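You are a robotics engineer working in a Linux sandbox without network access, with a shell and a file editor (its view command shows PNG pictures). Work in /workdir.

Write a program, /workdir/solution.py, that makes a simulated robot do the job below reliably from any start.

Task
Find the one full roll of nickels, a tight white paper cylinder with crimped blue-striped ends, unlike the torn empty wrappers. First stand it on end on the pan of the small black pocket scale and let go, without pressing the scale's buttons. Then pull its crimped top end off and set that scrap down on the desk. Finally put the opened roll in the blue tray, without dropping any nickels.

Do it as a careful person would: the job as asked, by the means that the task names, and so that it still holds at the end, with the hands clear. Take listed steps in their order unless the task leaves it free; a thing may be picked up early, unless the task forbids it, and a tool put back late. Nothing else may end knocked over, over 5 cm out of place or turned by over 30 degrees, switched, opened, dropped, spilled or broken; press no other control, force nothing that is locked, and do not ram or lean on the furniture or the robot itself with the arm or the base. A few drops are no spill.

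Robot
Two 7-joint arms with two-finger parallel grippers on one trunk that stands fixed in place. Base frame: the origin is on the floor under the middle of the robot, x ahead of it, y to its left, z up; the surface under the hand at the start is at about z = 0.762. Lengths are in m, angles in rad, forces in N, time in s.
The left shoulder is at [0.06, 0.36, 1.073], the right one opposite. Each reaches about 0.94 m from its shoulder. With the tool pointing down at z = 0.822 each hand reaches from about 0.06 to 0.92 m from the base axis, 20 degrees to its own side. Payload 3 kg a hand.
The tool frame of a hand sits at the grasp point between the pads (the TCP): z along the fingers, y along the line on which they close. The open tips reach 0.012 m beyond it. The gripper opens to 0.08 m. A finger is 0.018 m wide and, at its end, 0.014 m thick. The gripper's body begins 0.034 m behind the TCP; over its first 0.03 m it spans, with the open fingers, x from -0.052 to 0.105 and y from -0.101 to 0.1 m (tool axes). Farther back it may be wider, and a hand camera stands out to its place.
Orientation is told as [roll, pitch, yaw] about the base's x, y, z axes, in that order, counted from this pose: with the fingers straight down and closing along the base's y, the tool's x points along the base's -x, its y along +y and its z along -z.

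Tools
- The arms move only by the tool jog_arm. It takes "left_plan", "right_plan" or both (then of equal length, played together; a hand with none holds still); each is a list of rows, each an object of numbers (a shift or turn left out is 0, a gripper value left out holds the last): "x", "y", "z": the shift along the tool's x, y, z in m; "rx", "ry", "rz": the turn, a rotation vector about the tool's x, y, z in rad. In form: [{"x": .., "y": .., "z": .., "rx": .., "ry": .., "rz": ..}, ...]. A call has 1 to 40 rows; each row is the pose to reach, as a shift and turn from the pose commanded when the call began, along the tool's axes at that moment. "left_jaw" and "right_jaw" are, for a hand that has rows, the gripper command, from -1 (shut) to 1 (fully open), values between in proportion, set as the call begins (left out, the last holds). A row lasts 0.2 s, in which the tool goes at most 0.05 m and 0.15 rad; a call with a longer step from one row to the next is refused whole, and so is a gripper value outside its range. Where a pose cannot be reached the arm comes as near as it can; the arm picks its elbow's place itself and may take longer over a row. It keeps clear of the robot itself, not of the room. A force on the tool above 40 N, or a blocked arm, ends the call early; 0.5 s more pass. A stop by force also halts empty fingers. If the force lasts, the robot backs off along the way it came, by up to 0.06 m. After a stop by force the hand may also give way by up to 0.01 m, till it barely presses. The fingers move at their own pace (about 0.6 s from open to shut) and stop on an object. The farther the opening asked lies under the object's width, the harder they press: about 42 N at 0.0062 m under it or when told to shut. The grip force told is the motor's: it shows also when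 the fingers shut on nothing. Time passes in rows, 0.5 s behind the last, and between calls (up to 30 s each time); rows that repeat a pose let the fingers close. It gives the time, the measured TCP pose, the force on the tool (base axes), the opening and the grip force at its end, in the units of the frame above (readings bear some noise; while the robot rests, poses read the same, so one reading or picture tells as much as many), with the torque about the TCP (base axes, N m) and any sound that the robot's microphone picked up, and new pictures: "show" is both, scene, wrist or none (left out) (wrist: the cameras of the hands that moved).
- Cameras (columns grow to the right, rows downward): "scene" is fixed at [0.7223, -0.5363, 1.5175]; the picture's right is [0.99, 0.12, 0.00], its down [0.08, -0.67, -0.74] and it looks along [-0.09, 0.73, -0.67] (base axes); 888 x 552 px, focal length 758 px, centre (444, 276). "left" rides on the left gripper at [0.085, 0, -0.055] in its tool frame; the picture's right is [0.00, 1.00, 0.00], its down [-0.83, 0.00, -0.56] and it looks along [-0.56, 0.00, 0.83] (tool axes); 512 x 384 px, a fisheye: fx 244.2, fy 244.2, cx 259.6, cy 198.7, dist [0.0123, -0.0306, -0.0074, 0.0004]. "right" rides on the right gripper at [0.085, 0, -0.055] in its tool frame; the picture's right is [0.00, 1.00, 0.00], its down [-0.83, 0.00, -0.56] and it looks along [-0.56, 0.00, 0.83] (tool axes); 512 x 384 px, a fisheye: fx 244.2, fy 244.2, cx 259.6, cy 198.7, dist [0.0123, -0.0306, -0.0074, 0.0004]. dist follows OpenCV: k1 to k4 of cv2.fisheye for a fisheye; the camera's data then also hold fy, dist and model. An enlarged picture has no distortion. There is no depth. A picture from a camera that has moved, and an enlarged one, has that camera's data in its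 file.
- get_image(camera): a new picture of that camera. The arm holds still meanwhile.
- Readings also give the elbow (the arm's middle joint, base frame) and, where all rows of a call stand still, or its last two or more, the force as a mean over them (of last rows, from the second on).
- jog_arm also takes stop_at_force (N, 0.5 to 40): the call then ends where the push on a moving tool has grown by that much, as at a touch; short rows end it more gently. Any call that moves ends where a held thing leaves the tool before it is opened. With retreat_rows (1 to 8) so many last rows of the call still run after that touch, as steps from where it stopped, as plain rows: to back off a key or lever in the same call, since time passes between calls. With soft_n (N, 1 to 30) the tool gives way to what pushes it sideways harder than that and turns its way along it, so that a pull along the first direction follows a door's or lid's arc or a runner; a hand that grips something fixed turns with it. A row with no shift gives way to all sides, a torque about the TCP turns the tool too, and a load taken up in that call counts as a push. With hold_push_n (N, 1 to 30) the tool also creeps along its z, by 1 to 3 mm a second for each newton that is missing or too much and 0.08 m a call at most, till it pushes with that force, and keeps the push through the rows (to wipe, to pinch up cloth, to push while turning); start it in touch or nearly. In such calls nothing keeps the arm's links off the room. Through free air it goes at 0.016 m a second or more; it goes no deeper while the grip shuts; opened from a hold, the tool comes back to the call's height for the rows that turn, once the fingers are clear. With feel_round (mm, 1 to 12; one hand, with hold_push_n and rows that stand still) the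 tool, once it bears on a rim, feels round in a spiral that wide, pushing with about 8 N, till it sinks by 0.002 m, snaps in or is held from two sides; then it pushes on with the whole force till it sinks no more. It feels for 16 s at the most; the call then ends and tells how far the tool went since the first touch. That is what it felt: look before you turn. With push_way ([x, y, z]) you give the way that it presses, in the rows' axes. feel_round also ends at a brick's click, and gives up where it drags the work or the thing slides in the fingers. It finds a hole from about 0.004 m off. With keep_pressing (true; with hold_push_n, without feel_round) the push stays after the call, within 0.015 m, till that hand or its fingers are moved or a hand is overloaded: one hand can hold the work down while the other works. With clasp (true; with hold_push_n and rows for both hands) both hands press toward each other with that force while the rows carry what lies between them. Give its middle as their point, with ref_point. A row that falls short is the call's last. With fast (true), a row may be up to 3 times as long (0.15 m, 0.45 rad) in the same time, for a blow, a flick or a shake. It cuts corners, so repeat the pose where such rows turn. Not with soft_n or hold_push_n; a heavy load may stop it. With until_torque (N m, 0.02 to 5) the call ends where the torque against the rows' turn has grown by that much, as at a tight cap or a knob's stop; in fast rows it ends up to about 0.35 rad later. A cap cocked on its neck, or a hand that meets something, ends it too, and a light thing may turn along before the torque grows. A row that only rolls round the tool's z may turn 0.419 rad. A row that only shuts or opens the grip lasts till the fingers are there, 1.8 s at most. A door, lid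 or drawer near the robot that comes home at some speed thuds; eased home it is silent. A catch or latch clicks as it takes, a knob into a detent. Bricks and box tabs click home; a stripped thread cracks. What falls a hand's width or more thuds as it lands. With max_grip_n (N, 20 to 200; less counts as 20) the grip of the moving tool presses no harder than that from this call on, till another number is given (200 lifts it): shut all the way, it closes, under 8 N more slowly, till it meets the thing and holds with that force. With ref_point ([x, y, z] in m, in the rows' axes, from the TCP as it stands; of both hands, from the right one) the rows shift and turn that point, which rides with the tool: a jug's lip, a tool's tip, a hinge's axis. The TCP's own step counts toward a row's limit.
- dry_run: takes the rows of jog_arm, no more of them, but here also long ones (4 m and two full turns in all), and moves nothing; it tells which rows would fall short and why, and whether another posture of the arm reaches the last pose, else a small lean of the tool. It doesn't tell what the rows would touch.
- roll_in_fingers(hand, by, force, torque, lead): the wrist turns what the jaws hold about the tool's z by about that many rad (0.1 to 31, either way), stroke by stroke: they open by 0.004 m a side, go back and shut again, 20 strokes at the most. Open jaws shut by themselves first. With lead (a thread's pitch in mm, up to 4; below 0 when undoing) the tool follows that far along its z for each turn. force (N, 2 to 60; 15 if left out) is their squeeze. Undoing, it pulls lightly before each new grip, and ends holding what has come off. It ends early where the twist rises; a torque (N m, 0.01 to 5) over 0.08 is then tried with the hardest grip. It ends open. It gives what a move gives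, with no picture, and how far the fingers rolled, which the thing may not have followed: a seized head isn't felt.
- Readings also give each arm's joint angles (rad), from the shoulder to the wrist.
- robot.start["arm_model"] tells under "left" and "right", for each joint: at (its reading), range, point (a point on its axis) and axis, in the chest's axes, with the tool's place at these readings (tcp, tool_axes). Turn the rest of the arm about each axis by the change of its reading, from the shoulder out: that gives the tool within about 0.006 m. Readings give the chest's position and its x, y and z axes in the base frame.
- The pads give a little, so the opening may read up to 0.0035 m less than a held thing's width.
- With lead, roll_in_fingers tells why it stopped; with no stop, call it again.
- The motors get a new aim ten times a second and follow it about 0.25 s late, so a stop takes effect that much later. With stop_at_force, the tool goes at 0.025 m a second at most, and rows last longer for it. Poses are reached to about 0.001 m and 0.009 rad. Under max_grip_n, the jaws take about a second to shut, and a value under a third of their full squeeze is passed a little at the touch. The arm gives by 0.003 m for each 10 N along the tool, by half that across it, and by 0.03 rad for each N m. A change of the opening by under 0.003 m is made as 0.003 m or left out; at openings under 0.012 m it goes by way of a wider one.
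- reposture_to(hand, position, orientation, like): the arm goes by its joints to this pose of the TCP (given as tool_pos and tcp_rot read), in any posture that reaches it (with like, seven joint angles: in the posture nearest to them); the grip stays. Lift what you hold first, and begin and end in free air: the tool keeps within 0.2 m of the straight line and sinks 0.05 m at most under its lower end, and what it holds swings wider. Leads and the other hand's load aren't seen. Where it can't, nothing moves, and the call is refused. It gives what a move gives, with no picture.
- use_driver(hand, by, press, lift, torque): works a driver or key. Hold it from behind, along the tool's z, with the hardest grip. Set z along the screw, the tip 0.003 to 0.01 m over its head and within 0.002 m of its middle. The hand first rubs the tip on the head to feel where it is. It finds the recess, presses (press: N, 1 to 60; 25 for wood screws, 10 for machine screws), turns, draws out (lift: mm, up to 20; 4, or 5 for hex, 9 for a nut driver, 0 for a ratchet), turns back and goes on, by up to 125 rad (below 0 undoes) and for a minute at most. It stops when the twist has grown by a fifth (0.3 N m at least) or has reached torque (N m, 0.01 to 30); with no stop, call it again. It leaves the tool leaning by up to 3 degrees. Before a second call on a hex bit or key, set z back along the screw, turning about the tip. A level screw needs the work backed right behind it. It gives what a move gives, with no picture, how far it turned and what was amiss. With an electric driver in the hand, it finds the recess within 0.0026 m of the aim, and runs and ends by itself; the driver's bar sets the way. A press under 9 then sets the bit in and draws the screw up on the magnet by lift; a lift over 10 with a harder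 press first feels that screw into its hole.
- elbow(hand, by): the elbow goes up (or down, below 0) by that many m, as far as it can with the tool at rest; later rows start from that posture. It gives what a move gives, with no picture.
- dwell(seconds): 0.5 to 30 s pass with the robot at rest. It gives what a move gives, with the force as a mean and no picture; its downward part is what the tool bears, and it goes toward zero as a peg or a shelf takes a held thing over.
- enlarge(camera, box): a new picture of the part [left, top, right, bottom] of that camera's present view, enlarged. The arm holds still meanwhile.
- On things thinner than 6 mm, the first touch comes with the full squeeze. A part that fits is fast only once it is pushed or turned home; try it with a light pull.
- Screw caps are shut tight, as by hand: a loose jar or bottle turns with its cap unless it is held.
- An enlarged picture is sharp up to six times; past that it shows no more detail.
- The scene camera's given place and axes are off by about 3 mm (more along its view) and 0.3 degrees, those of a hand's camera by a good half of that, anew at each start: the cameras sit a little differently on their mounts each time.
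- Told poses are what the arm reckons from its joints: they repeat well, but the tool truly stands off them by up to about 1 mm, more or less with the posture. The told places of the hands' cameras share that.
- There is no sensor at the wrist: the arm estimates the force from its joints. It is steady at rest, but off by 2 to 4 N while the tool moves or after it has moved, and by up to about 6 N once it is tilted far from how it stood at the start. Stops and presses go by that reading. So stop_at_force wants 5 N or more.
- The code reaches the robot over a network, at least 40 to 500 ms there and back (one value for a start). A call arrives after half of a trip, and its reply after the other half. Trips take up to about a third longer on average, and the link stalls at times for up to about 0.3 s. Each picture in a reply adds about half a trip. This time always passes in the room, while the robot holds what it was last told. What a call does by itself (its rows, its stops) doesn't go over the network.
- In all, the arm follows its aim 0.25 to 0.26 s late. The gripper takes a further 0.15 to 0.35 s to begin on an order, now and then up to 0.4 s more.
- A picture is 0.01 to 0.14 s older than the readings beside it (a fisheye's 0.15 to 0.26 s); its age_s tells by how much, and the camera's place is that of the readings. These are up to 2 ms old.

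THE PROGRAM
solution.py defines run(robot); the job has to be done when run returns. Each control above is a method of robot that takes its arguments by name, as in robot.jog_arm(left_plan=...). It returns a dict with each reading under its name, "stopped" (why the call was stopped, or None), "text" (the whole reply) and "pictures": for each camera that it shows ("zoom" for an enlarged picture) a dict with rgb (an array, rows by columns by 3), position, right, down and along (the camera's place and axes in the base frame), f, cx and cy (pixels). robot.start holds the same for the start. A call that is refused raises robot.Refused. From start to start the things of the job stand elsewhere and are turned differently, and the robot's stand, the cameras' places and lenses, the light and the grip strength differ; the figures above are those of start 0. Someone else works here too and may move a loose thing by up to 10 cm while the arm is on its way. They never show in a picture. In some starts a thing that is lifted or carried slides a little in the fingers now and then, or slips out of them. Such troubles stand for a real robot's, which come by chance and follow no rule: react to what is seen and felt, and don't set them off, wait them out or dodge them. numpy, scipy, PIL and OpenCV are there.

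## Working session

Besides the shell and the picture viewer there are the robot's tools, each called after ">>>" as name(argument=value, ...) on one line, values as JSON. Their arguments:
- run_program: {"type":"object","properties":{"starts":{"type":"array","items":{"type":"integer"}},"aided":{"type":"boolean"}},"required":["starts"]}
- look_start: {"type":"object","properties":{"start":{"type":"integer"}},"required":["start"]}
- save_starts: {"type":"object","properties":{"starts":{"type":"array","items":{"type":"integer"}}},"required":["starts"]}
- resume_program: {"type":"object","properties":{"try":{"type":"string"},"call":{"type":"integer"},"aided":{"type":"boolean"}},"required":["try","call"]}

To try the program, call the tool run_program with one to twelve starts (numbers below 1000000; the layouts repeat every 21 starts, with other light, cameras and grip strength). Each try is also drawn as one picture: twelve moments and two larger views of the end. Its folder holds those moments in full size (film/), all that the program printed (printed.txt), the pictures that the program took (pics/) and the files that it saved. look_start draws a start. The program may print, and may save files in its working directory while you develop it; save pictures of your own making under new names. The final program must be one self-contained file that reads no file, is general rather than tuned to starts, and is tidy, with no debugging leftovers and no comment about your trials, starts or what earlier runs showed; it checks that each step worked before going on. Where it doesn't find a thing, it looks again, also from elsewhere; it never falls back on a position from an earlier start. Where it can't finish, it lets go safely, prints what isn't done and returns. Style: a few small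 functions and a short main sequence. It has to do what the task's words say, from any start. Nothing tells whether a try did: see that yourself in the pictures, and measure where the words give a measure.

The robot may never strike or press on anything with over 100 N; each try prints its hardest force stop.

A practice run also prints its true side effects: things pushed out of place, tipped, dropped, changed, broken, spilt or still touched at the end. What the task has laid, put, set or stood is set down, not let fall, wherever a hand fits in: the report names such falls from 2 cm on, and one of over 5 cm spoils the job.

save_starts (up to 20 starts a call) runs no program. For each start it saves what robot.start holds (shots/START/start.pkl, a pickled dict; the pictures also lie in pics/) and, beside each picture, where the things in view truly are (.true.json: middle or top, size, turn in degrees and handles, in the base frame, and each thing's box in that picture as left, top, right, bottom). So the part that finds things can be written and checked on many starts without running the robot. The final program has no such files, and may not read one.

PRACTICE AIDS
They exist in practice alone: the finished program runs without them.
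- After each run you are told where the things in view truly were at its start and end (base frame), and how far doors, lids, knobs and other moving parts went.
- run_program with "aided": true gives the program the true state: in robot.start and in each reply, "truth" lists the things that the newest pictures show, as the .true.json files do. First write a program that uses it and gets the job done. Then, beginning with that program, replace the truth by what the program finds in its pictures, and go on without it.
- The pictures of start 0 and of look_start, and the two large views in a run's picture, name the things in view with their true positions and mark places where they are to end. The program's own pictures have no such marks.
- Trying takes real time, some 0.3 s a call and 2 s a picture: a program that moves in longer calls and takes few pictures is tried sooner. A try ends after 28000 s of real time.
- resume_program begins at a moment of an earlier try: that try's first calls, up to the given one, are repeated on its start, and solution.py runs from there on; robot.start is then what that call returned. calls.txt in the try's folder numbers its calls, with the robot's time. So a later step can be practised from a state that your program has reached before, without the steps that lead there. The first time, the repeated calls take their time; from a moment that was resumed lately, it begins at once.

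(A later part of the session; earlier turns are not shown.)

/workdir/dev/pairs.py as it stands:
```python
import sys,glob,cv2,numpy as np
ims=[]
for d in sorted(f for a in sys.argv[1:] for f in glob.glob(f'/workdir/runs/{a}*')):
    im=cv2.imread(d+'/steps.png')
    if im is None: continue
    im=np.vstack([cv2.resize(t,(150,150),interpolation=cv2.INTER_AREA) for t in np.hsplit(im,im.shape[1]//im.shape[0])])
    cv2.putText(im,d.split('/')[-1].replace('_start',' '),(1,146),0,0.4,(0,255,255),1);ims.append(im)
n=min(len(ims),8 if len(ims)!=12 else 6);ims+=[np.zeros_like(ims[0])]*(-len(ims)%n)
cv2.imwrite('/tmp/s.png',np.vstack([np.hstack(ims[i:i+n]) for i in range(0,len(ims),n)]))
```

>>> run_program(starts=[812833,352484], aided=true)

```text
start 812833: the program ran to its end; ended at 94 s after 63 calls; force stops 0; side effects: roll/cap is still touched; picture: runs/050_start812833/film.png
truly, at the start (base frame, m): nickel roll middle [0.873, -0.007, 0.803], turned -90.0 degrees; scale pan top [0.75, 0.22, 0.78], turned -90.0 degrees; coin tray middle [0.548, -0.01, 0.776], turned 44.0 degrees; focus ring middle [0.788, 0.39, 0.896], turned to 0.0 degrees (shut 0.0, open 180.0); scale power button middle [0.678, 0.248, 0.775], slid to -0.0 (shut 0.0, open 0.002); scale tare button middle [0.678, 0.192, 0.775], slid to -0.0 (shut 0.0, open 0.002); coin microscope middle [0.8, 0.39, 0.896], turned -90.0 degrees; coin case lid middle [0.569, 0.535, 0.785], turned to -0.0 degrees (shut 0.0, open 105.0); microscope power button middle [0.742, 0.335, 0.777], slid to -0.0 (shut 0.0, open 0.002); nickel middle [0.602, 0.519, 0.773], turned -70.0 degrees; coin case middle [0.57, 0.535, 0.77], turned -90.0 degrees; pocket scale middle [0.73, 0.22, 0.767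], turned -90.0 degrees; scale pan middle [0.75, 0.22, 0.779], slid to 0.0 (shut 0.0, open 0.003); nickel middle [0.602, 0.551, 0.773], turned -80.0 degrees; nickel middle [0.65, -0.26, 0.763], turned -80.0 degrees; nickel middle [0.648, -0.201, 0.763], turned -90.0 degrees
truly, at the end (base frame, m): nickel roll middle [0.546, -0.006, 0.807], turned -29.0 degrees; scale pan top [0.75, 0.22, 0.78], turned -90.0 degrees; coin tray middle [0.548, -0.01, 0.776], turned 44.0 degrees; crimped wrapper end middle [0.544, 0.232, 0.945], turned -28.0 degrees; nickel middle [0.644, -0.036, 0.763], turned -15.0 degrees; nickel middle [0.646, -0.06, 0.763], turned -20.0 degrees; scale power button middle [0.678, 0.248, 0.775], slid to -0.0 (shut 0.0, open 0.002); scale tare button middle [0.678, 0.192, 0.775], slid to -0.0 (shut 0.0, open 0.002); nickel middle [0.648, -0.086, 0.763], turned -12.0 degrees; nickel middle [0.649, -0.113, 0.763], turned -5.0 degrees; pocket scale middle [0.73, 0.22, 0.767], turned -90.0 degrees; nickel middle [0.651, -0.137, 0.763], turned -10.0 degrees; scale pan middle [0.75, 0.22, 0.779], slid to 0.0 (shut 0.0, open 0.003); microscope power button middle [0.742, 0.335, 0.777], slid to -0.0 (shut 0.0, open 0.002); focus ring middle [0.788, 0.39, 0.896], turned to 0.0 degrees (shut 0.0, open 180.0); coin microscope middle [0.8, 0.39, 0.896], turned -90.0 degrees
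truly, parts that move: focus ring turns from 0 (shut) to 180 (open) degrees: 0 at the start, 0 to 0 on the way, 0 at the end; scale power button slides from 0 (shut) to 2 (open) mm: -0 at the start, -0 to -0 on the way, -0 at the end; scale tare button slides from 0 (shut) to 2 (open) mm: -0 at the start, -0 to -0 on the way, -0 at the end; coin case lid turns from 0 (shut) to 105 (open) degrees: -0 at the start, -0 to -0 on the way, -0 at the end; microscope power button slides from 0 (shut) to 2 (open) mm: -0 at the start, -0 to -0 on the way, -0 at the end; scale pan slides from 0 (shut) to 3 (open) mm: 0 at the start, 0 to 2.9 on the way, 0 at the end; small loupe lens turns from 0 (shut) to -170 (open) degrees: -0 at the start, -0 to -0 on the way, -0 at the end; large loupe lens turns from 0 (shut) to -170 (open) degrees: -145 at the start, -145 to -145 on the way, -145 at the end
0.011 heard: pop True 0.0228

start 352484: the program ran to its end; ended at 97 s after 63 calls; force stops 0; side effects: roll/cap is still touched; picture: runs/050_start352484/film.png
truly, at the start (base frame, m): nickel roll middle [0.873, -0.007, 0.803], turned -90.0 degrees; scale pan top [0.75, 0.22, 0.78], turned -90.0 degrees; coin tray middle [0.55, 0.029, 0.776], turned 180.0 degrees; nickel middle [0.648, -0.201, 0.763], turned -90.0 degrees; nickel middle [0.65, -0.26, 0.763], turned -80.0 degrees; small loupe lens middle [0.713, -0.278, 0.771], turned to -0.0 degrees (shut 0.0, open -170.0); nickel middle [0.651, -0.137, 0.763], turned -10.0 degrees; nickel middle [0.65, -0.327, 0.763], turned -100.0 degrees; folding loupe middle [0.72, -0.269, 0.771], turned -90.0 degrees; large loupe lens middle [0.734, -0.237, 0.771], turned to -145.0 degrees (shut 0.0,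 open -170.0); nickel middle [0.649, -0.113, 0.763], turned -5.0 degrees; nickel middle [0.649, -0.35, 0.763], turned -75.0 degrees; nickel middle [0.649, -0.373, 0.763], turned -85.0 degrees; nickel middle [0.648, -0.086, 0.763], turned -12.0 degrees; nickel middle [0.646, -0.06, 0.763], turned -20.0 degrees; nickel middle [0.644, -0.036, 0.763], turned -15.0 degrees
truly, at the end (base frame, m): nickel roll middle [0.551, 0.037, 0.807], turned -28.0 degrees; scale pan top [0.75, 0.22, 0.78], turned -90.0 degrees; coin tray middle [0.55, 0.029, 0.776], turned 180.0 degrees; crimped wrapper end middle [0.55, 0.275, 0.946], turned -28.0 degrees; scale tare button middle [0.678, 0.192, 0.775], slid to -0.0 (shut 0.0, open 0.002); nickel middle [0.644, -0.036, 0.763], turned -15.0 degrees; scale power button middle [0.678, 0.248, 0.775], slid to -0.0 (shut 0.0, open 0.002); nickel middle [0.646, -0.06, 0.763], turned -20.0 degrees; pocket scale middle [0.73, 0.22, 0.767], turned -90.0 degrees; nickel middle [0.648, -0.086, 0.763], turned -12.0 degrees; scale pan middle [0.75, 0.22, 0.779], slid to 0.0 (shut 0.0, open 0.003); focus ring middle [0.788, 0.39, 0.896], turned to 0.0 degrees (shut 0.0, open 180.0); microscope power button middle [0.742, 0.335, 0.777], slid to -0.0 (shut 0.0, open 0.002); nickel middle [0.649, -0.113, 0.763], turned -5.0 degrees; coin microscope middle [0.8, 0.39, 0.896], turned -90.0 degrees; nickel middle [0.651, -0.137, 0.763], turned -10.0 degrees
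truly, parts that move: small loupe lens turns from 0 (shut) to -170 (open) degrees: -0 at the start, -0 to -0 on the way, -0 at the end; large loupe lens turns from 0 (shut) to -170 (open) degrees: -145 at the start, -145 to -145 on the way, -145 at the end; scale power button slides from 0 (shut) to 2 (open) mm: -0 at the start, -0 to -0 on the way, -0 at the end; focus ring turns from 0 (shut) to 180 (open) degrees: 0 at the start, 0 to 0 on the way, 0 at the end; scale tare button slides from 0 (shut) to 2 (open) mm: -0 at the start, -0 to -0 on the way, -0 at the end; coin case lid turns from 0 (shut) to 105 (open) degrees: -0 at the start, -0 to -0 on the way, -0 at the end; scale pan slides from 0 (shut) to 3 (open) mm: 0 at the start, 0 to 3 on the way, 0 at the end; microscope power button slides from 0 (shut) to 2 (open) mm: -0 at the start, -0 to -0 on the way, -0 at the end
0.011 heard: pop True 0.0228
```

```bash
cd /workdir && python3 dev/pairs.py 050
```

```text
(no output)
```

View /tmp/s.png

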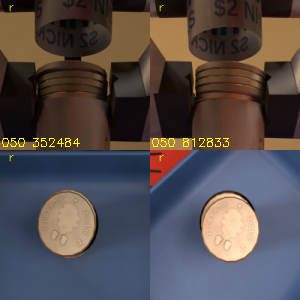

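>>> run_program(starts=[400314,293678,688374,440158,577971,161989,861304,140914,49322,330246,261645,783455], aided=true)

```text
start 400314: the program ran to its end; ended at 88 s after 63 calls; force stops 0; side effects: roll/cap is still touched; picture: runs/051_start400314/film.png
truly, at the start (base frame, m): nickel roll middle [0.873, -0.057, 0.803], turned -90.0 degrees; scale pan top [0.75, 0.17, 0.78], turned -90.0 degrees; coin tray middle [0.548, -0.111, 0.776], turned 49.0 degrees; focus ring middle [0.788, 0.34, 0.896], turned to 0.0 degrees (shut 0.0, open 180.0); scale power button middle [0.678, 0.198, 0.775], slid to -0.0 (shut 0.0, open 0.002); coin microscope middle [0.8, 0.34, 0.896], turned -90.0 degrees; scale tare button middle [0.678, 0.142, 0.775], slid to -0.0 (shut 0.0, open 0.002); scale pan middle [0.75, 0.17, 0.779], slid to 0.0 (shut 0.0, open 0.003); pocket scale middle [0.73, 0.17, 0.767], turned -90.0 degrees; microscope power button middle [0.742, 0.285, 0.777], slid to -0.0 (shut 0.0, open 0.002); nickel middle [0.648, -0.251, 0.763], turned -90.0 degrees; crimped wrapper end middle [0.875, -0.058, 0.836], turned -90.0 degrees; nickel middle [0.65, -0.31, 0.763], turned -80.0 degrees; nickel middle [0.651, -0.187, 0.763], turned -10.0 degrees; torn coin wrapper middle [0.95, 0.127, 0.779], turned -90.0 degrees; nickel middle [0.602, 0.469, 0.773], turned -70.0 degrees
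truly, at the end (base frame, m): nickel roll middle [0.548, -0.103, 0.807], turned -21.0 degrees; scale pan top [0.75, 0.17, 0.78], turned -90.0 degrees; coin tray middle [0.548, -0.111, 0.776], turned 49.0 degrees; crimped wrapper end middle [0.549, 0.135, 0.944], turned -21.0 degrees; nickel middle [0.644, -0.086, 0.763], turned -15.0 degrees; nickel middle [0.646, -0.11, 0.763], turned -20.0 degrees; nickel middle [0.648, -0.136, 0.763], turned -12.0 degrees; nickel middle [0.649, -0.163, 0.763], turned -5.0 degrees; scale tare button middle [0.678, 0.142, 0.775], slid to -0.0 (shut 0.0, open 0.002); scale power button middle [0.678, 0.198, 0.775], slid to -0.0 (shut 0.0, open 0.002); nickel middle [0.651, -0.187, 0.763], turned -10.0 degrees; pocket scale middle [0.73, 0.17, 0.767], turned -90.0 degrees; scale pan middle [0.75, 0.17, 0.779], slid to 0.0 (shut 0.0, open 0.003); nickel middle [0.648, -0.251, 0.763], turned -90.0 degrees; microscope power button middle [0.742, 0.285, 0.777], slid to -0.0 (shut 0.0, open 0.002); focus ring middle [0.788, 0.34, 0.896], turned to 0.0 degrees (shut 0.0, open 180.0)
truly, parts that move: focus ring turns from 0 (shut) to 180 (open) degrees: 0 at the start, 0 to 0 on the way, 0 at the end; scale power button slides from 0 (shut) to 2 (open) mm: -0 at the start, -0 to -0 on the way, -0 at the end; scale tare button slides from 0 (shut) to 2 (open) mm: -0 at the start, -0 to -0 on the way, -0 at the end; scale pan slides from 0 (shut) to 3 (open) mm: 0 at the start, 0 to 2.7 on the way, 0 at the end; microscope power button slides from 0 (shut) to 2 (open) mm: -0 at the start, -0 to -0 on the way, -0 at the end; coin case lid turns from 0 (shut) to 105 (open) degrees: -0 at the start, -0 to -0 on the way, -0 at the end; large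 loupe lens turns from 0 (shut) to -170 (open) degrees: -145 at the start, -145 to -145 on the way, -145 at the end; small loupe lens turns from 0 (shut) to -170 (open) degrees: -0 at the start, -0 to -0 on the way, -0 at the end
0.011 heard: pop True 0.0232

start 293678: the program ran to its end; ended at 97 s after 63 calls; force stops 0; side effects: roll/cap is still touched; picture: runs/051_start293678/film.png
truly, at the start (base frame, m): nickel roll middle [0.873, -0.056, 0.803], turned -90.0 degrees; scale pan top [0.75, 0.17, 0.78], turned -90.0 degrees; coin tray middle [0.548, -0.049, 0.776], turned -16.0 degrees; scale power button middle [0.678, 0.198, 0.775], slid to -0.0 (shut 0.0, open 0.002); scale tare button middle [0.678, 0.142, 0.775], slid to -0.0 (shut 0.0, open 0.002); nickel middle [0.648, -0.251, 0.763], turned -90.0 degrees; nickel middle [0.651, -0.187, 0.763], turned -10.0 degrees; nickel middle [0.651, -0.31, 0.763], turned -80.0 degrees; nickel middle [0.649, -0.162, 0.763], turned -5.0 degrees; nickel middle [0.648, -0.136, 0.763], turned -12.0 degrees; focus ring middle [0.788, 0.34, 0.896], turned to 0.0 degrees (shut 0.0, open 180.0); nickel middle [0.646, -0.11, 0.763], turned -20.0 degrees; pocket scale middle [0.73, 0.17, 0.767], turned -90.0 degrees; nickel middle [0.65, -0.377, 0.763], turned -100.0 degrees; scale pan middle [0.75, 0.17, 0.779], slid to 0.0 (shut 0.0, open 0.003); nickel middle [0.644, -0.086, 0.763], turned -15.0 degrees
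truly, at the end (base frame, m): nickel roll middle [0.548, -0.048, 0.807], turned -23.0 degrees; scale pan top [0.75, 0.17, 0.78], turned -90.0 degrees; coin tray middle [0.548, -0.049, 0.776], turned -16.0 degrees; crimped wrapper end middle [0.548, 0.191, 0.945], turned -23.0 degrees; nickel middle [0.644, -0.086, 0.763], turned -15.0 degrees; nickel middle [0.646, -0.11, 0.763], turned -20.0 degrees; scale tare button middle [0.678, 0.142, 0.775], slid to -0.0 (shut 0.0, open 0.002); scale power button middle [0.678, 0.198, 0.775], slid to -0.0 (shut 0.0, open 0.002); nickel middle [0.648, -0.136, 0.763], turned -12.0 degrees; nickel middle [0.649, -0.162, 0.763], turned -5.0 degrees; pocket scale middle [0.73, 0.17, 0.767], turned -90.0 degrees; scale pan middle [0.75, 0.17, 0.779], slid to 0.0 (shut 0.0, open 0.003); nickel middle [0.651, -0.187, 0.763], turned -10.0 degrees; microscope power button middle [0.742, 0.285, 0.777], slid to -0.0 (shut 0.0, open 0.002); coin microscope middle [0.8, 0.34, 0.896], turned -90.0 degrees; nickel middle [0.648, -0.251, 0.763], turned -90.0 degrees
truly, parts that move: scale power button slides from 0 (shut) to 2 (open) mm: -0 at the start, -0 to -0 on the way, -0 at the end; scale tare button slides from 0 (shut) to 2 (open) mm: -0 at the start, -0 to -0 on the way, -0 at the end; focus ring turns from 0 (shut) to 180 (open) degrees: 0 at the start, 0 to 0 on the way, 0 at the end; scale pan slides from 0 (shut) to 3 (open) mm: 0 at the start, 0 to 3 on the way, 0 at the end; coin case lid turns from 0 (shut) to 105 (open) degrees: -0 at the start, -0 to -0 on the way, -0 at the end; microscope power button slides from 0 (shut) to 2 (open) mm: -0 at the start, -0 to -0 on the way, -0 at the end; large loupe lens turns from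 0 (shut) to -170 (open) degrees: -145 at the start, -145 to -145 on the way, -145 at the end
0.011 heard: pop True 0.0231

start 688374: the program ran to its end; ended at 96 s after 63 calls; force stops 0; side effects: roll/cap is still touched; picture: runs/051_start688374/film.png
truly, at the start (base frame, m): nickel roll middle [0.873, -0.057, 0.803], turned -90.0 degrees; scale pan top [0.75, 0.17, 0.78], turned -90.0 degrees; coin tray middle [0.553, -0.07, 0.776], turned 4.0 degrees; nickel middle [0.648, -0.251, 0.763], turned -90.0 degrees; nickel middle [0.65, -0.31, 0.763], turned -80.0 degrees; nickel middle [0.651, -0.187, 0.763], turned -10.0 degrees; nickel middle [0.65, -0.377, 0.763], turned -100.0 degrees; nickel middle [0.649, -0.163, 0.763], turned -5.0 degrees; small loupe lens middle [0.713, -0.328, 0.771], turned to -0.0 degrees (shut 0.0, open -170.0); focus ring middle [0.788, 0.34, 0.896], turned to 0.0 degrees (shut 0.0, open 180.0); folding loupe middle [0.72, -0.319, 0.771], turned -90.0 degrees; large loupe lens middle [0.734, -0.287, 0.771], turned to -145.0 degrees (shut 0.0, open -170.0); nickel middle [0.649, -0.4, 0.763], turned -75.0 degrees; nickel middle [0.648, -0.136, 0.763], turned -12.0 degrees; nickel middle [0.649, -0.423, 0.763], turned -85.0 degrees; nickel middle [0.646, -0.11, 0.763], turned -20.0 degrees
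truly, at the end (base frame, m): nickel roll middle [0.554, -0.061, 0.807], turned -22.0 degrees; scale pan top [0.75, 0.17, 0.78], turned -90.0 degrees; coin tray middle [0.553, -0.07, 0.776], turned 4.0 degrees; crimped wrapper end middle [0.553, 0.176, 0.944], turned -22.0 degrees; nickel middle [0.644, -0.086, 0.763], turned -15.0 degrees; nickel middle [0.646, -0.11, 0.763], turned -20.0 degrees; scale power button middle [0.678, 0.198, 0.775], slid to -0.0 (shut 0.0, open 0.002); nickel middle [0.648, -0.136, 0.763], turned -12.0 degrees; scale tare button middle [0.678, 0.142, 0.775], slid to -0.0 (shut 0.0, open 0.002); nickel middle [0.649, -0.163, 0.763], turned -5.0 degrees; pocket scale middle [0.73, 0.17, 0.767], turned -90.0 degrees; nickel middle [0.651, -0.187, 0.763], turned -10.0 degrees; scale pan middle [0.75, 0.17, 0.779], slid to 0.0 (shut 0.0, open 0.003); microscope power button middle [0.742, 0.285, 0.777], slid to -0.0 (shut 0.0, open 0.002); nickel middle [0.648, -0.251, 0.763], turned -90.0 degrees; coin microscope middle [0.8, 0.34, 0.896], turned -90.0 degrees
truly, parts that move: small loupe lens turns from 0 (shut) to -170 (open) degrees: -0 at the start, -0 to -0 on the way, -0 at the end; focus ring turns from 0 (shut) to 180 (open) degrees: 0 at the start, 0 to 0 on the way, 0 at the end; large loupe lens turns from 0 (shut) to -170 (open) degrees: -145 at the start, -145 to -145 on the way, -145 at the end; coin case lid turns from 0 (shut) to 105 (open) degrees: -0 at the start, -0 to -0 on the way, -0 at the end; scale power button slides from 0 (shut) to 2 (open) mm: -0 at the start, -0 to -0 on the way, -0 at the end; scale pan slides from 0 (shut) to 3 (open) mm: 0 at the start, 0 to 2.8 on the way, 0 at the end; scale tare button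 slides from 0 (shut) to 2 (open) mm: -0 at the start, -0 to -0 on the way, -0 at the end; microscope power button slides from 0 (shut) to 2 (open) mm: -0 at the start, -0 to -0 on the way, -0 at the end
0.011 heard: pop True 0.0231

start 440158: the program ran to its end; ended at 86 s after 63 calls; force stops 0; side effects: roll/cap is still touched; picture: runs/051_start440158/film.png
truly, at the start (base frame, m): nickel roll middle [0.873, -0.006, 0.803], turned -90.0 degrees; scale pan top [0.75, 0.22, 0.78], turned -90.0 degrees; coin tray middle [0.54, -0.063, 0.776], turned 87.0 degrees; nickel middle [0.651, -0.26, 0.763], turned -80.0 degrees; nickel middle [0.65, -0.327, 0.763], turned -100.0 degrees; small loupe lens middle [0.713, -0.278, 0.771], turned to -0.0 degrees (shut 0.0, open -170.0); nickel middle [0.648, -0.201, 0.763], turned -90.0 degrees; folding loupe middle [0.72, -0.269, 0.771], turned -90.0 degrees; nickel middle [0.649, -0.35, 0.763], turned -75.0 degrees; large loupe lens middle [0.734, -0.237, 0.771], turned to -145.0 degrees (shut 0.0, open -170.0); nickel middle [0.649, -0.373, 0.763], turned -85.0 degrees; nickel middle [0.651, -0.137, 0.763], turned -10.0 degrees; nickel middle [0.649, -0.112, 0.763], turned -5.0 degrees; nickel middle [0.653, -0.428, 0.763], turned -90.0 degrees; nickel middle [0.653, -0.451, 0.763], turned -110.0 degrees; nickel middle [0.648, -0.086, 0.763], turned -12.0 degrees
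truly, at the end (base frame, m): nickel roll middle [0.535, -0.055, 0.806], turned -28.0 degrees; scale pan top [0.75, 0.22, 0.78], turned -90.0 degrees; coin tray middle [0.54, -0.063, 0.776], turned 87.0 degrees; crimped wrapper end middle [0.536, 0.181, 0.944], turned -27.0 degrees; nickel middle [0.644, -0.036, 0.763], turned -15.0 degrees; nickel middle [0.646, -0.06, 0.763], turned -20.0 degrees; nickel middle [0.648, -0.086, 0.763], turned -12.0 degrees; nickel middle [0.649, -0.112, 0.763], turned -5.0 degrees; scale tare button middle [0.678, 0.192, 0.775], slid to -0.0 (shut 0.0, open 0.002); nickel middle [0.651, -0.137, 0.763], turned -10.0 degrees; scale power button middle [0.678, 0.248, 0.775], slid to -0.0 (shut 0.0, open 0.002); pocket scale middle [0.73, 0.22, 0.767], turned -90.0 degrees; scale pan middle [0.75, 0.22, 0.779], slid to 0.0 (shut 0.0, open 0.003); nickel middle [0.648, -0.201, 0.763], turned -90.0 degrees; nickel middle [0.651, -0.26, 0.763], turned -80.0 degrees; large loupe lens middle [0.734, -0.237, 0.771], turned to -145.0 degrees (shut 0.0, open -170.0)
truly, parts that move: small loupe lens turns from 0 (shut) to -170 (open) degrees: -0 at the start, -0 to -0 on the way, -0 at the end; large loupe lens turns from 0 (shut) to -170 (open) degrees: -145 at the start, -145 to -145 on the way, -145 at the end; scale power button slides from 0 (shut) to 2 (open) mm: -0 at the start, -0 to -0 on the way, -0 at the end; focus ring turns from 0 (shut) to 180 (open) degrees: 0 at the start, 0 to 0 on the way, 0 at the end; scale tare button slides from 0 (shut) to 2 (open) mm: -0 at the start, -0 to -0 on the way, -0 at the end; coin case lid turns from 0 (shut) to 105 (open) degrees: -0 at the start, -0 to -0 on the way, -0 at the end;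 scale pan slides from 0 (shut) to 3 (open) mm: 0 at the start, 0 to 3.1 on the way, 0 at the end; microscope power button slides from 0 (shut) to 2 (open) mm: -0 at the start, -0 to -0 on the way, -0 at the end
0.011 heard: pop True 0.0227

start 577971: the program ran to its end; ended at 87 s after 63 calls; force stops 0; side effects: roll/cap is still touched; picture: runs/051_start577971/film.png
truly, at the start (base frame, m): nickel roll middle [0.873, -0.056, 0.803], turned -90.0 degrees; scale pan top [0.75, 0.17, 0.78], turned -90.0 degrees; coin tray middle [0.553, -0.051, 0.776], turned -17.0 degrees; nickel middle [0.648, -0.251, 0.763], turned -90.0 degrees; nickel middle [0.651, -0.187, 0.763], turned -10.0 degrees; nickel middle [0.649, -0.162, 0.763], turned -5.0 degrees; scale power button middle [0.678, 0.198, 0.775], slid to -0.0 (shut 0.0, open 0.002); nickel middle [0.648, -0.136, 0.763], turned -12.0 degrees; scale tare button middle [0.678, 0.142, 0.775], slid to -0.0 (shut 0.0, open 0.002); nickel middle [0.651, -0.31, 0.763], turned -80.0 degrees; nickel middle [0.646, -0.11, 0.763], turned -20.0 degrees; nickel middle [0.644, -0.086, 0.763], turned -15.0 degrees; nickel middle [0.65, -0.377, 0.763], turned -100.0 degrees; focus ring middle [0.788, 0.34, 0.896], turned to 0.0 degrees (shut 0.0, open 180.0); pocket scale middle [0.73, 0.17, 0.767], turned -90.0 degrees; small loupe lens middle [0.713, -0.328, 0.771], turned to -0.0 degrees (shut 0.0, open -170.0)
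truly, at the end (base frame, m): nickel roll middle [0.551, -0.047, 0.807], turned -22.0 degrees; scale pan top [0.75, 0.17, 0.78], turned -90.0 degrees; coin tray middle [0.553, -0.051, 0.776], turned -17.0 degrees; crimped wrapper end middle [0.551, 0.191, 0.944], turned -22.0 degrees; nickel middle [0.644, -0.086, 0.763], turned -15.0 degrees; nickel middle [0.646, -0.11, 0.763], turned -20.0 degrees; scale tare button middle [0.678, 0.142, 0.775], slid to -0.0 (shut 0.0, open 0.002); scale power button middle [0.678, 0.198, 0.775], slid to -0.0 (shut 0.0, open 0.002); nickel middle [0.648, -0.136, 0.763], turned -12.0 degrees; nickel middle [0.649, -0.162, 0.763], turned -5.0 degrees; pocket scale middle [0.73, 0.17, 0.767], turned -90.0 degrees; scale pan middle [0.75, 0.17, 0.779], slid to 0.0 (shut 0.0, open 0.003); nickel middle [0.651, -0.187, 0.763], turned -10.0 degrees; microscope power button middle [0.742, 0.285, 0.777], slid to -0.0 (shut 0.0, open 0.002); focus ring middle [0.788, 0.34, 0.896], turned to 0.0 degrees (shut 0.0, open 180.0); coin microscope middle [0.8, 0.34, 0.896], turned -90.0 degrees
truly, parts that move: scale power button slides from 0 (shut) to 2 (open) mm: -0 at the start, -0 to -0 on the way, -0 at the end; scale tare button slides from 0 (shut) to 2 (open) mm: -0 at the start, -0 to -0 on the way, -0 at the end; focus ring turns from 0 (shut) to 180 (open) degrees: 0 at the start, 0 to 0 on the way, 0 at the end; small loupe lens turns from 0 (shut) to -170 (open) degrees: -0 at the start, -0 to -0 on the way, -0 at the end; coin case lid turns from 0 (shut) to 105 (open) degrees: -0 at the start, -0 to -0 on the way, -0 at the end; scale pan slides from 0 (shut) to 3 (open) mm: 0 at the start, 0 to 3 on the way, 0 at the end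; microscope power button slides from 0 (shut) to 2 (open) mm: -0 at the start, -0 to -0 on the way, -0 at the end; large loupe lens turns from 0 (shut) to -170 (open) degrees: -145 at the start, -145 to -145 on the way, -145 at the end
0.011 heard: pop True 0.0232

start 161989: the program ran to its end; ended at 85 s after 63 calls; force stops 0; side effects: roll/cap is still touched; picture: runs/051_start161989/film.png
truly, at the start (base frame, m): nickel roll middle [0.873, -0.057, 0.803], turned -90.0 degrees; scale pan top [0.75, 0.17, 0.78], turned -90.0 degrees; coin tray middle [0.547, -0.036, 0.776], turned -70.0 degrees; scale power button middle [0.678, 0.198, 0.775], slid to -0.0 (shut 0.0, open 0.002); scale tare button middle [0.678, 0.142, 0.775], slid to -0.0 (shut 0.0, open 0.002); focus ring middle [0.788, 0.34, 0.896], turned to 0.0 degrees (shut 0.0, open 180.0); pocket scale middle [0.73, 0.17, 0.767], turned -90.0 degrees; scale pan middle [0.75, 0.17, 0.779], slid to 0.0 (shut 0.0, open 0.003); microscope power button middle [0.742, 0.285, 0.777], slid to -0.0 (shut 0.0, open 0.002); coin microscope middle [0.8, 0.34, 0.896], turned -90.0 degrees; nickel middle [0.648, -0.251, 0.763], turned -90.0 degrees; nickel middle [0.65, -0.31, 0.763], turned -80.0 degrees; coin case lid middle [0.569, 0.485, 0.785], turned to -0.0 degrees (shut 0.0, open 105.0); nickel middle [0.602, 0.469, 0.773], turned -70.0 degrees; nickel middle [0.651, -0.187, 0.763], turned -10.0 degrees; nickel middle [0.65, -0.377, 0.763], turned -100.0 degrees
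truly, at the end (base frame, m): nickel roll middle [0.543, -0.032, 0.807], turned -25.0 degrees; scale pan top [0.75, 0.17, 0.78], turned -90.0 degrees; coin tray middle [0.547, -0.036, 0.776], turned -70.0 degrees; crimped wrapper end middle [0.543, 0.204, 0.945], turned -25.0 degrees; nickel middle [0.644, -0.086, 0.763], turned -15.0 degrees; scale tare button middle [0.678, 0.142, 0.775], slid to -0.0 (shut 0.0, open 0.002); scale power button middle [0.678, 0.198, 0.775], slid to -0.0 (shut 0.0, open 0.002); nickel middle [0.646, -0.11, 0.763], turned -20.0 degrees; nickel middle [0.648, -0.136, 0.763], turned -12.0 degrees; pocket scale middle [0.73, 0.17, 0.767], turned -90.0 degrees; nickel middle [0.649, -0.163, 0.763], turned -5.0 degrees; scale pan middle [0.75, 0.17, 0.779], slid to 0.0 (shut 0.0, open 0.003); microscope power button middle [0.742, 0.285, 0.777], slid to -0.0 (shut 0.0, open 0.002); focus ring middle [0.788, 0.34, 0.896], turned to 0.0 degrees (shut 0.0, open 180.0); nickel middle [0.651, -0.187, 0.763], turned -10.0 degrees; coin microscope middle [0.8, 0.34, 0.896], turned -90.0 degrees
truly, parts that move: scale power button slides from 0 (shut) to 2 (open) mm: -0 at the start, -0 to -0 on the way, -0 at the end; scale tare button slides from 0 (shut) to 2 (open) mm: -0 at the start, -0 to -0 on the way, -0 at the end; focus ring turns from 0 (shut) to 180 (open) degrees: 0 at the start, 0 to 0 on the way, 0 at the end; scale pan slides from 0 (shut) to 3 (open) mm: 0 at the start, 0 to 2.8 on the way, 0 at the end; microscope power button slides from 0 (shut) to 2 (open) mm: -0 at the start, -0 to -0 on the way, -0 at the end; coin case lid turns from 0 (shut) to 105 (open) degrees: -0 at the start, -0 to -0 on the way, -0 at the end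; large loupe lens turns from 0 (shut) to -170 (open) degrees: -145 at the start, -145 to -145 on the way, -145 at the end
0.011 heard: pop True 0.023

start 861304: the program ran to its end; ended at 120 s after 67 calls; force stops 0; side effects: roll/cap is still touched; picture: runs/051_start861304/film.png
truly, at the start (base frame, m): nickel roll middle [0.873, -0.057, 0.803], turned -90.0 degrees; scale pan top [0.75, 0.17, 0.78], turned -90.0 degrees; coin tray middle [0.529, -0.037, 0.776], turned -91.0 degrees; scale power button middle [0.678, 0.198, 0.775], slid to -0.0 (shut 0.0, open 0.002); focus ring middle [0.788, 0.34, 0.896], turned to 0.0 degrees (shut 0.0, open 180.0); scale tare button middle [0.678, 0.142, 0.775], slid to -0.0 (shut 0.0, open 0.002); microscope power button middle [0.742, 0.285, 0.777], slid to -0.0 (shut 0.0, open 0.002); coin microscope middle [0.8, 0.34, 0.896], turned -90.0 degrees; pocket scale middle [0.73, 0.17, 0.767], turned -90.0 degrees; scale pan middle [0.75, 0.17, 0.779], slid to 0.0 (shut 0.0, open 0.003); coin case lid middle [0.569, 0.485, 0.785], turned to -0.0 degrees (shut 0.0, open 105.0); nickel middle [0.602, 0.469, 0.773], turned -70.0 degrees; nickel middle [0.648, -0.251, 0.763], turned -90.0 degrees; coin case middle [0.57, 0.485, 0.77], turned -90.0 degrees; nickel middle [0.65, -0.31, 0.763], turned -80.0 degrees; nickel middle [0.651, -0.187, 0.763], turned -10.0 degrees
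truly, at the end (base frame, m): nickel roll middle [0.529, -0.023, 0.806], turned -23.0 degrees; scale pan top [0.75, 0.17, 0.78], turned -90.0 degrees; coin tray middle [0.529, -0.037, 0.776], turned -91.0 degrees; crimped wrapper end middle [0.529, 0.215, 0.944], turned -23.0 degrees; scale tare button middle [0.678, 0.142, 0.775], slid to -0.0 (shut 0.0, open 0.002); nickel middle [0.644, -0.086, 0.763], turned -15.0 degrees; scale power button middle [0.678, 0.198, 0.775], slid to -0.0 (shut 0.0, open 0.002); nickel middle [0.646, -0.11, 0.763], turned -20.0 degrees; nickel middle [0.648, -0.136, 0.763], turned -12.0 degrees; pocket scale middle [0.73, 0.17, 0.767], turned -90.0 degrees; nickel middle [0.649, -0.163, 0.763], turned -5.0 degrees; scale pan middle [0.75, 0.17, 0.779], slid to 0.0 (shut 0.0, open 0.003); microscope power button middle [0.742, 0.285, 0.777], slid to -0.0 (shut 0.0, open 0.002); nickel middle [0.651, -0.187, 0.763], turned -10.0 degrees; coin microscope middle [0.8, 0.34, 0.896], turned -90.0 degrees; coin case lid middle [0.569, 0.485, 0.785], turned to -0.0 degrees (shut 0.0, open 105.0)
truly, parts that move: scale power button slides from 0 (shut) to 2 (open) mm: -0 at the start, -0 to -0 on the way, -0 at the end; focus ring turns from 0 (shut) to 180 (open) degrees: 0 at the start, 0 to 0 on the way, 0 at the end; scale tare button slides from 0 (shut) to 2 (open) mm: -0 at the start, -0 to -0 on the way, -0 at the end; microscope power button slides from 0 (shut) to 2 (open) mm: -0 at the start, -0 to -0 on the way, -0 at the end; scale pan slides from 0 (shut) to 3 (open) mm: 0 at the start, 0 to 2.8 on the way, 0 at the end; coin case lid turns from 0 (shut) to 105 (open) degrees: -0 at the start, -0 to -0 on the way, -0 at the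 end; large loupe lens turns from 0 (shut) to -170 (open) degrees: -145 at the start, -145 to -145 on the way, -145 at the end
0.011 heard: pop True 0.0233

start 140914: the program ran to its end; ended at 88 s after 63 calls; force stops 0; side effects: roll/cap is still touched; picture: runs/051_start140914/film.png
truly, at the start (base frame, m): nickel roll middle [0.873, -0.107, 0.803], turned -90.0 degrees; scale pan top [0.75, 0.12, 0.78], turned -90.0 degrees; coin tray middle [0.555, -0.197, 0.776], turned -76.0 degrees; focus ring middle [0.788, 0.29, 0.896], turned to 0.0 degrees (shut 0.0, open 180.0); coin microscope middle [0.8, 0.29, 0.896], turned -90.0 degrees; scale power button middle [0.678, 0.148, 0.775], slid to -0.0 (shut 0.0, open 0.002); scale tare button middle [0.678, 0.092, 0.775], slid to -0.0 (shut 0.0, open 0.002); scale pan middle [0.75, 0.12, 0.779], slid to 0.0 (shut 0.0, open 0.003); microscope power button middle [0.742, 0.235, 0.777], slid to -0.0 (shut 0.0, open 0.002); pocket scale middle [0.73, 0.12, 0.767], turned -90.0 degrees; nickel middle [0.602, 0.419, 0.773], turned -70.0 degrees; nickel middle [0.648, -0.301, 0.763], turned -90.0 degrees; nickel middle [0.65, -0.36, 0.763], turned -80.0 degrees; coin case lid middle [0.569, 0.435, 0.785], turned to -0.0 degrees (shut 0.0, open 105.0); nickel middle [0.65, -0.237, 0.763], turned -10.0 degrees; nickel middle [0.649, -0.213, 0.763], turned -5.0 degrees
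truly, at the end (base frame, m): nickel roll middle [0.554, -0.19, 0.806], turned -18.0 degrees; scale pan top [0.75, 0.12, 0.78], turned -90.0 degrees; coin tray middle [0.555, -0.197, 0.776], turned -76.0 degrees; crimped wrapper end middle [0.555, 0.047, 0.944], turned -18.0 degrees; nickel middle [0.644, -0.136, 0.763], turned -15.0 degrees; nickel middle [0.646, -0.16, 0.763], turned -20.0 degrees; nickel middle [0.648, -0.186, 0.763], turned -12.0 degrees; nickel middle [0.649, -0.213, 0.763], turned -5.0 degrees; nickel middle [0.65, -0.237, 0.763], turned -10.0 degrees; scale tare button middle [0.678, 0.092, 0.775], slid to -0.0 (shut 0.0, open 0.002); scale power button middle [0.678, 0.148, 0.775], slid to -0.0 (shut 0.0, open 0.002); nickel middle [0.648, -0.301, 0.763], turned -90.0 degrees; pocket scale middle [0.73, 0.12, 0.767], turned -90.0 degrees; scale pan middle [0.75, 0.12, 0.779], slid to 0.0 (shut 0.0, open 0.003); nickel middle [0.65, -0.36, 0.763], turned -80.0 degrees; large loupe lens middle [0.734, -0.337, 0.771], turned to -145.0 degrees (shut 0.0, open -170.0)
truly, parts that move: focus ring turns from 0 (shut) to 180 (open) degrees: 0 at the start, 0 to 0 on the way, 0 at the end; scale power button slides from 0 (shut) to 2 (open) mm: -0 at the start, -0 to -0 on the way, -0 at the end; scale tare button slides from 0 (shut) to 2 (open) mm: -0 at the start, -0 to -0 on the way, -0 at the end; scale pan slides from 0 (shut) to 3 (open) mm: 0 at the start, 0 to 2.8 on the way, 0 at the end; microscope power button slides from 0 (shut) to 2 (open) mm: -0 at the start, -0 to -0 on the way, -0 at the end; coin case lid turns from 0 (shut) to 105 (open) degrees: -0 at the start, -0 to -0 on the way, -0 at the end; large loupe lens turns from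 0 (shut) to -170 (open) degrees: -145 at the start, -145 to -145 on the way, -145 at the end; small loupe lens turns from 0 (shut) to -170 (open) degrees: -0 at the start, -0 to -0 on the way, -0 at the end
0.011 heard: pop True 0.0234

start 49322: the program ran to its end; ended at 96 s after 63 calls; force stops 0; side effects: roll/cap is still touched; picture: runs/051_start49322/film.png
truly, at the start (base frame, m): nickel roll middle [0.873, -0.057, 0.803], turned -90.0 degrees; scale pan top [0.75, 0.17, 0.78], turned -90.0 degrees; coin tray middle [0.548, -0.049, 0.776], turned -16.0 degrees; nickel middle [0.648, -0.251, 0.763], turned -90.0 degrees; nickel middle [0.651, -0.187, 0.763], turned -10.0 degrees; nickel middle [0.65, -0.31, 0.763], turned -80.0 degrees; nickel middle [0.649, -0.163, 0.763], turned -5.0 degrees; focus ring middle [0.788, 0.34, 0.896], turned to 0.0 degrees (shut 0.0, open 180.0); scale power button middle [0.678, 0.198, 0.775], slid to -0.0 (shut 0.0, open 0.002); nickel middle [0.648, -0.136, 0.763], turned -12.0 degrees; nickel middle [0.65, -0.377, 0.763], turned -100.0 degrees; nickel middle [0.646, -0.11, 0.763], turned -20.0 degrees; scale tare button middle [0.678, 0.142, 0.775], slid to -0.0 (shut 0.0, open 0.002); nickel middle [0.649, -0.4, 0.763], turned -75.0 degrees; nickel middle [0.644, -0.086, 0.763], turned -15.0 degrees; small loupe lens middle [0.713, -0.328, 0.771], turned to -0.0 degrees (shut 0.0, open -170.0)
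truly, at the end (base frame, m): nickel roll middle [0.546, -0.048, 0.807], turned -23.0 degrees; scale pan top [0.75, 0.17, 0.78], turned -90.0 degrees; coin tray middle [0.548, -0.049, 0.776], turned -16.0 degrees; crimped wrapper end middle [0.546, 0.19, 0.945], turned -23.0 degrees; nickel middle [0.644, -0.086, 0.763], turned -15.0 degrees; nickel middle [0.646, -0.11, 0.763], turned -20.0 degrees; scale tare button middle [0.678, 0.142, 0.775], slid to -0.0 (shut 0.0, open 0.002); scale power button middle [0.678, 0.198, 0.775], slid to -0.0 (shut 0.0, open 0.002); nickel middle [0.648, -0.136, 0.763], turned -12.0 degrees; nickel middle [0.649, -0.163, 0.763], turned -5.0 degrees; pocket scale middle [0.73, 0.17, 0.767], turned -90.0 degrees; scale pan middle [0.75, 0.17, 0.779], slid to 0.0 (shut 0.0, open 0.003); nickel middle [0.651, -0.187, 0.763], turned -10.0 degrees; microscope power button middle [0.742, 0.285, 0.777], slid to -0.0 (shut 0.0, open 0.002); focus ring middle [0.788, 0.34, 0.896], turned to 0.0 degrees (shut 0.0, open 180.0); coin microscope middle [0.8, 0.34, 0.896], turned -90.0 degrees
truly, parts that move: focus ring turns from 0 (shut) to 180 (open) degrees: 0 at the start, 0 to 0 on the way, 0 at the end; scale power button slides from 0 (shut) to 2 (open) mm: -0 at the start, -0 to -0 on the way, -0 at the end; scale tare button slides from 0 (shut) to 2 (open) mm: -0 at the start, -0 to -0 on the way, -0 at the end; small loupe lens turns from 0 (shut) to -170 (open) degrees: -0 at the start, -0 to -0 on the way, -0 at the end; coin case lid turns from 0 (shut) to 105 (open) degrees: -0 at the start, -0 to -0 on the way, -0 at the end; microscope power button slides from 0 (shut) to 2 (open) mm: -0 at the start, -0 to -0 on the way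, -0 at the end; scale pan slides from 0 (shut) to 3 (open) mm: 0 at the start, 0 to 3 on the way, 0 at the end; large loupe lens turns from 0 (shut) to -170 (open) degrees: -145 at the start, -145 to -145 on the way, -145 at the end
0.011 heard: pop True 0.0232

start 330246: the program ran to its end; ended at 109 s after 63 calls; force stops 0; side effects: roll/cap is still touched; picture: runs/051_start330246/film.png
truly, at the start (base frame, m): nickel roll middle [0.873, -0.057, 0.803], turned -90.0 degrees; scale pan top [0.75, 0.17, 0.78], turned -90.0 degrees; coin tray middle [0.55, -0.023, 0.776], turned -88.0 degrees; focus ring middle [0.788, 0.34, 0.896], turned to 0.0 degrees (shut 0.0, open 180.0); coin microscope middle [0.8, 0.34, 0.896], turned -90.0 degrees; scale power button middle [0.678, 0.198, 0.775], slid to -0.0 (shut 0.0, open 0.002); microscope power button middle [0.742, 0.285, 0.777], slid to -0.0 (shut 0.0, open 0.002); scale tare button middle [0.678, 0.142, 0.775], slid to -0.0 (shut 0.0, open 0.002); scale pan middle [0.75, 0.17, 0.779], slid to 0.0 (shut 0.0, open 0.003); pocket scale middle [0.73, 0.17, 0.767], turned -90.0 degrees; nickel middle [0.648, -0.251, 0.763], turned -90.0 degrees; nickel middle [0.65, -0.31, 0.763], turned -80.0 degrees; nickel middle [0.651, -0.187, 0.763], turned -10.0 degrees; nickel middle [0.649, -0.163, 0.763], turned -5.0 degrees; nickel middle [0.65, -0.377, 0.763], turned -100.0 degrees; nickel middle [0.602, 0.469, 0.773], turned -70.0 degrees
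truly, at the end (base frame, m): nickel roll middle [0.551, -0.012, 0.807], turned -21.0 degrees; scale pan top [0.75, 0.17, 0.78], turned -90.0 degrees; coin tray middle [0.55, -0.023, 0.776], turned -88.0 degrees; crimped wrapper end middle [0.55, 0.226, 0.945], turned -21.0 degrees; scale tare button middle [0.678, 0.142, 0.775], slid to -0.0 (shut 0.0, open 0.002); scale power button middle [0.678, 0.198, 0.775], slid to -0.0 (shut 0.0, open 0.002); nickel middle [0.644, -0.086, 0.763], turned -15.0 degrees; nickel middle [0.646, -0.11, 0.763], turned -20.0 degrees; pocket scale middle [0.73, 0.17, 0.767], turned -90.0 degrees; scale pan middle [0.75, 0.17, 0.779], slid to 0.0 (shut 0.0, open 0.003); nickel middle [0.648, -0.136, 0.763], turned -12.0 degrees; focus ring middle [0.788, 0.34, 0.896], turned to 0.0 degrees (shut 0.0, open 180.0); microscope power button middle [0.742, 0.285, 0.777], slid to -0.0 (shut 0.0, open 0.002); nickel middle [0.649, -0.163, 0.763], turned -5.0 degrees; coin microscope middle [0.8, 0.34, 0.896], turned -90.0 degrees; nickel middle [0.651, -0.187, 0.763], turned -10.0 degrees
truly, parts that move: focus ring turns from 0 (shut) to 180 (open) degrees: 0 at the start, 0 to 0 on the way, 0 at the end; scale power button slides from 0 (shut) to 2 (open) mm: -0 at the start, -0 to -0 on the way, -0 at the end; microscope power button slides from 0 (shut) to 2 (open) mm: -0 at the start, -0 to -0 on the way, -0 at the end; scale tare button slides from 0 (shut) to 2 (open) mm: -0 at the start, -0 to -0 on the way, -0 at the end; scale pan slides from 0 (shut) to 3 (open) mm: 0 at the start, 0 to 2.9 on the way, 0 at the end; coin case lid turns from 0 (shut) to 105 (open) degrees: -0 at the start, -0 to -0 on the way, -0 at the end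; large loupe lens turns from 0 (shut) to -170 (open) degrees: -145 at the start, -145 to -145 on the way, -145 at the end
0.011 heard: pop True 0.023

start 261645: the program ran to its end; ended at 99 s after 64 calls; force stops 0; side effects: roll/cap is still touched; picture: runs/051_start261645/film.png
truly, at the start (base frame, m): nickel roll middle [0.873, -0.057, 0.803], turned -90.0 degrees; scale pan top [0.75, 0.17, 0.78], turned -90.0 degrees; coin tray middle [0.584, -0.014, 0.777], turned 174.0 degrees; nickel middle [0.65, -0.31, 0.763], turned -80.0 degrees; nickel middle [0.648, -0.251, 0.763], turned -90.0 degrees; nickel middle [0.65, -0.377, 0.763], turned -100.0 degrees; nickel middle [0.651, -0.187, 0.763], turned -10.0 degrees; small loupe lens middle [0.713, -0.328, 0.771], turned to -0.0 degrees (shut 0.0, open -170.0); folding loupe middle [0.72, -0.319, 0.771], turned -90.0 degrees; nickel middle [0.649, -0.4, 0.763], turned -75.0 degrees; nickel middle [0.649, -0.163, 0.763], turned -5.0 degrees; large loupe lens middle [0.734, -0.287, 0.771], turned to -145.0 degrees (shut 0.0, open -170.0); focus ring middle [0.788, 0.34, 0.896], turned to 0.0 degrees (shut 0.0, open 180.0); nickel middle [0.649, -0.423, 0.763], turned -85.0 degrees; nickel middle [0.648, -0.136, 0.763], turned -12.0 degrees; nickel middle [0.646, -0.11, 0.763], turned -20.0 degrees
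truly, at the end (base frame, m): nickel roll middle [0.582, -0.004, 0.807], turned -22.0 degrees; scale pan top [0.75, 0.17, 0.78], turned -90.0 degrees; coin tray middle [0.584, -0.014, 0.777], turned 174.0 degrees; crimped wrapper end middle [0.583, 0.233, 0.945], turned -22.0 degrees; scale tare button middle [0.678, 0.142, 0.775], slid to -0.0 (shut 0.0, open 0.002); scale power button middle [0.678, 0.198, 0.775], slid to -0.0 (shut 0.0, open 0.002); nickel middle [0.644, -0.086, 0.763], turned -15.0 degrees; pocket scale middle [0.73, 0.17, 0.767], turned -90.0 degrees; scale pan middle [0.75, 0.17, 0.779], slid to 0.0 (shut 0.0, open 0.003); focus ring middle [0.788, 0.34, 0.896], turned to 0.0 degrees (shut 0.0, open 180.0); nickel middle [0.646, -0.11, 0.763], turned -20.0 degrees; microscope power button middle [0.742, 0.285, 0.777], slid to -0.0 (shut 0.0, open 0.002); nickel middle [0.648, -0.136, 0.763], turned -12.0 degrees; coin microscope middle [0.8, 0.34, 0.896], turned -90.0 degrees; nickel middle [0.649, -0.163, 0.763], turned -5.0 degrees; nickel middle [0.602, 0.469, 0.773], turned -70.0 degrees
truly, parts that move: small loupe lens turns from 0 (shut) to -170 (open) degrees: -0 at the start, -0 to -0 on the way, -0 at the end; large loupe lens turns from 0 (shut) to -170 (open) degrees: -145 at the start, -145 to -145 on the way, -145 at the end; focus ring turns from 0 (shut) to 180 (open) degrees: 0 at the start, 0 to 0 on the way, 0 at the end; coin case lid turns from 0 (shut) to 105 (open) degrees: -0 at the start, -0 to -0 on the way, -0 at the end; scale power button slides from 0 (shut) to 2 (open) mm: -0 at the start, -0 to -0 on the way, -0 at the end; scale pan slides from 0 (shut) to 3 (open) mm: 0 at the start, 0 to 2.9 on the way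, 0 at the end; scale tare button slides from 0 (shut) to 2 (open) mm: -0 at the start, -0 to -0 on the way, -0 at the end; microscope power button slides from 0 (shut) to 2 (open) mm: -0 at the start, -0 to -0 on the way, -0 at the end
0.011 heard: pop True 0.0231

start 783455: the program ran to its end; ended at 86 s after 63 calls; force stops 0; side effects: roll/cap is still touched; picture: runs/051_start783455/film.png
truly, at the start (base frame, m): nickel roll middle [0.873, -0.007, 0.803], turned -90.0 degrees; scale pan top [0.75, 0.22, 0.78], turned -90.0 degrees; coin tray middle [0.561, -0.055, 0.776], turned -91.0 degrees; scale power button middle [0.678, 0.248, 0.775], slid to -0.0 (shut 0.0, open 0.002); scale tare button middle [0.678, 0.192, 0.775], slid to -0.0 (shut 0.0, open 0.002); nickel middle [0.648, -0.201, 0.763], turned -90.0 degrees; nickel middle [0.651, -0.137, 0.763], turned -10.0 degrees; nickel middle [0.65, -0.26, 0.763], turned -80.0 degrees; nickel middle [0.649, -0.113, 0.763], turned -5.0 degrees; nickel middle [0.648, -0.086, 0.763], turned -12.0 degrees; focus ring middle [0.788, 0.39, 0.896], turned to 0.0 degrees (shut 0.0, open 180.0); nickel middle [0.646, -0.06, 0.763], turned -20.0 degrees; nickel middle [0.65, -0.327, 0.763], turned -100.0 degrees; small loupe lens middle [0.713, -0.278, 0.771], turned to -0.0 degrees (shut 0.0, open -170.0); pocket scale middle [0.73, 0.22, 0.767], turned -90.0 degrees; folding loupe middle [0.72, -0.269, 0.771], turned -90.0 degrees
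truly, at the end (base frame, m): nickel roll middle [0.557, -0.049, 0.806], turned -27.0 degrees; scale pan top [0.75, 0.22, 0.78], turned -90.0 degrees; coin tray middle [0.561, -0.055, 0.776], turned -91.0 degrees; crimped wrapper end middle [0.558, 0.189, 0.945], turned -27.0 degrees; nickel middle [0.644, -0.036, 0.763], turned -15.0 degrees; nickel middle [0.646, -0.06, 0.763], turned -20.0 degrees; nickel middle [0.648, -0.086, 0.763], turned -12.0 degrees; nickel middle [0.649, -0.113, 0.763], turned -5.0 degrees; scale tare button middle [0.678, 0.192, 0.775], slid to -0.0 (shut 0.0, open 0.002); scale power button middle [0.678, 0.248, 0.775], slid to -0.0 (shut 0.0, open 0.002); nickel middle [0.651, -0.137, 0.763], turned -10.0 degrees; pocket scale middle [0.73, 0.22, 0.767], turned -90.0 degrees; scale pan middle [0.75, 0.22, 0.779], slid to 0.0 (shut 0.0, open 0.003); nickel middle [0.648, -0.201, 0.763], turned -90.0 degrees; coin microscope middle [0.8, 0.39, 0.896], turned -90.0 degrees; nickel middle [0.65, -0.26, 0.763], turned -80.0 degrees
truly, parts that move: scale power button slides from 0 (shut) to 2 (open) mm: -0 at the start, -0 to -0 on the way, -0 at the end; scale tare button slides from 0 (shut) to 2 (open) mm: -0 at the start, -0 to -0 on the way, -0 at the end; focus ring turns from 0 (shut) to 180 (open) degrees: 0 at the start, 0 to 0 on the way, 0 at the end; small loupe lens turns from 0 (shut) to -170 (open) degrees: -0 at the start, -0 to -0 on the way, -0 at the end; coin case lid turns from 0 (shut) to 105 (open) degrees: -0 at the start, -0 to -0 on the way, -0 at the end; microscope power button slides from 0 (shut) to 2 (open) mm: -0 at the start, -0 to -0 on the way, -0 at the end; scale pan slides from 0 (shut) to 3 (open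) mm: 0 at the start, 0 to 3 on the way, 0 at the end; large loupe lens turns from 0 (shut) to -170 (open) degrees: -145 at the start, -145 to -145 on the way, -145 at the end
0.011 heard: pop True 0.0227
```

```bash
cd /workdir && python3 dev/pairs.py 051
```

```text
(no output)
```

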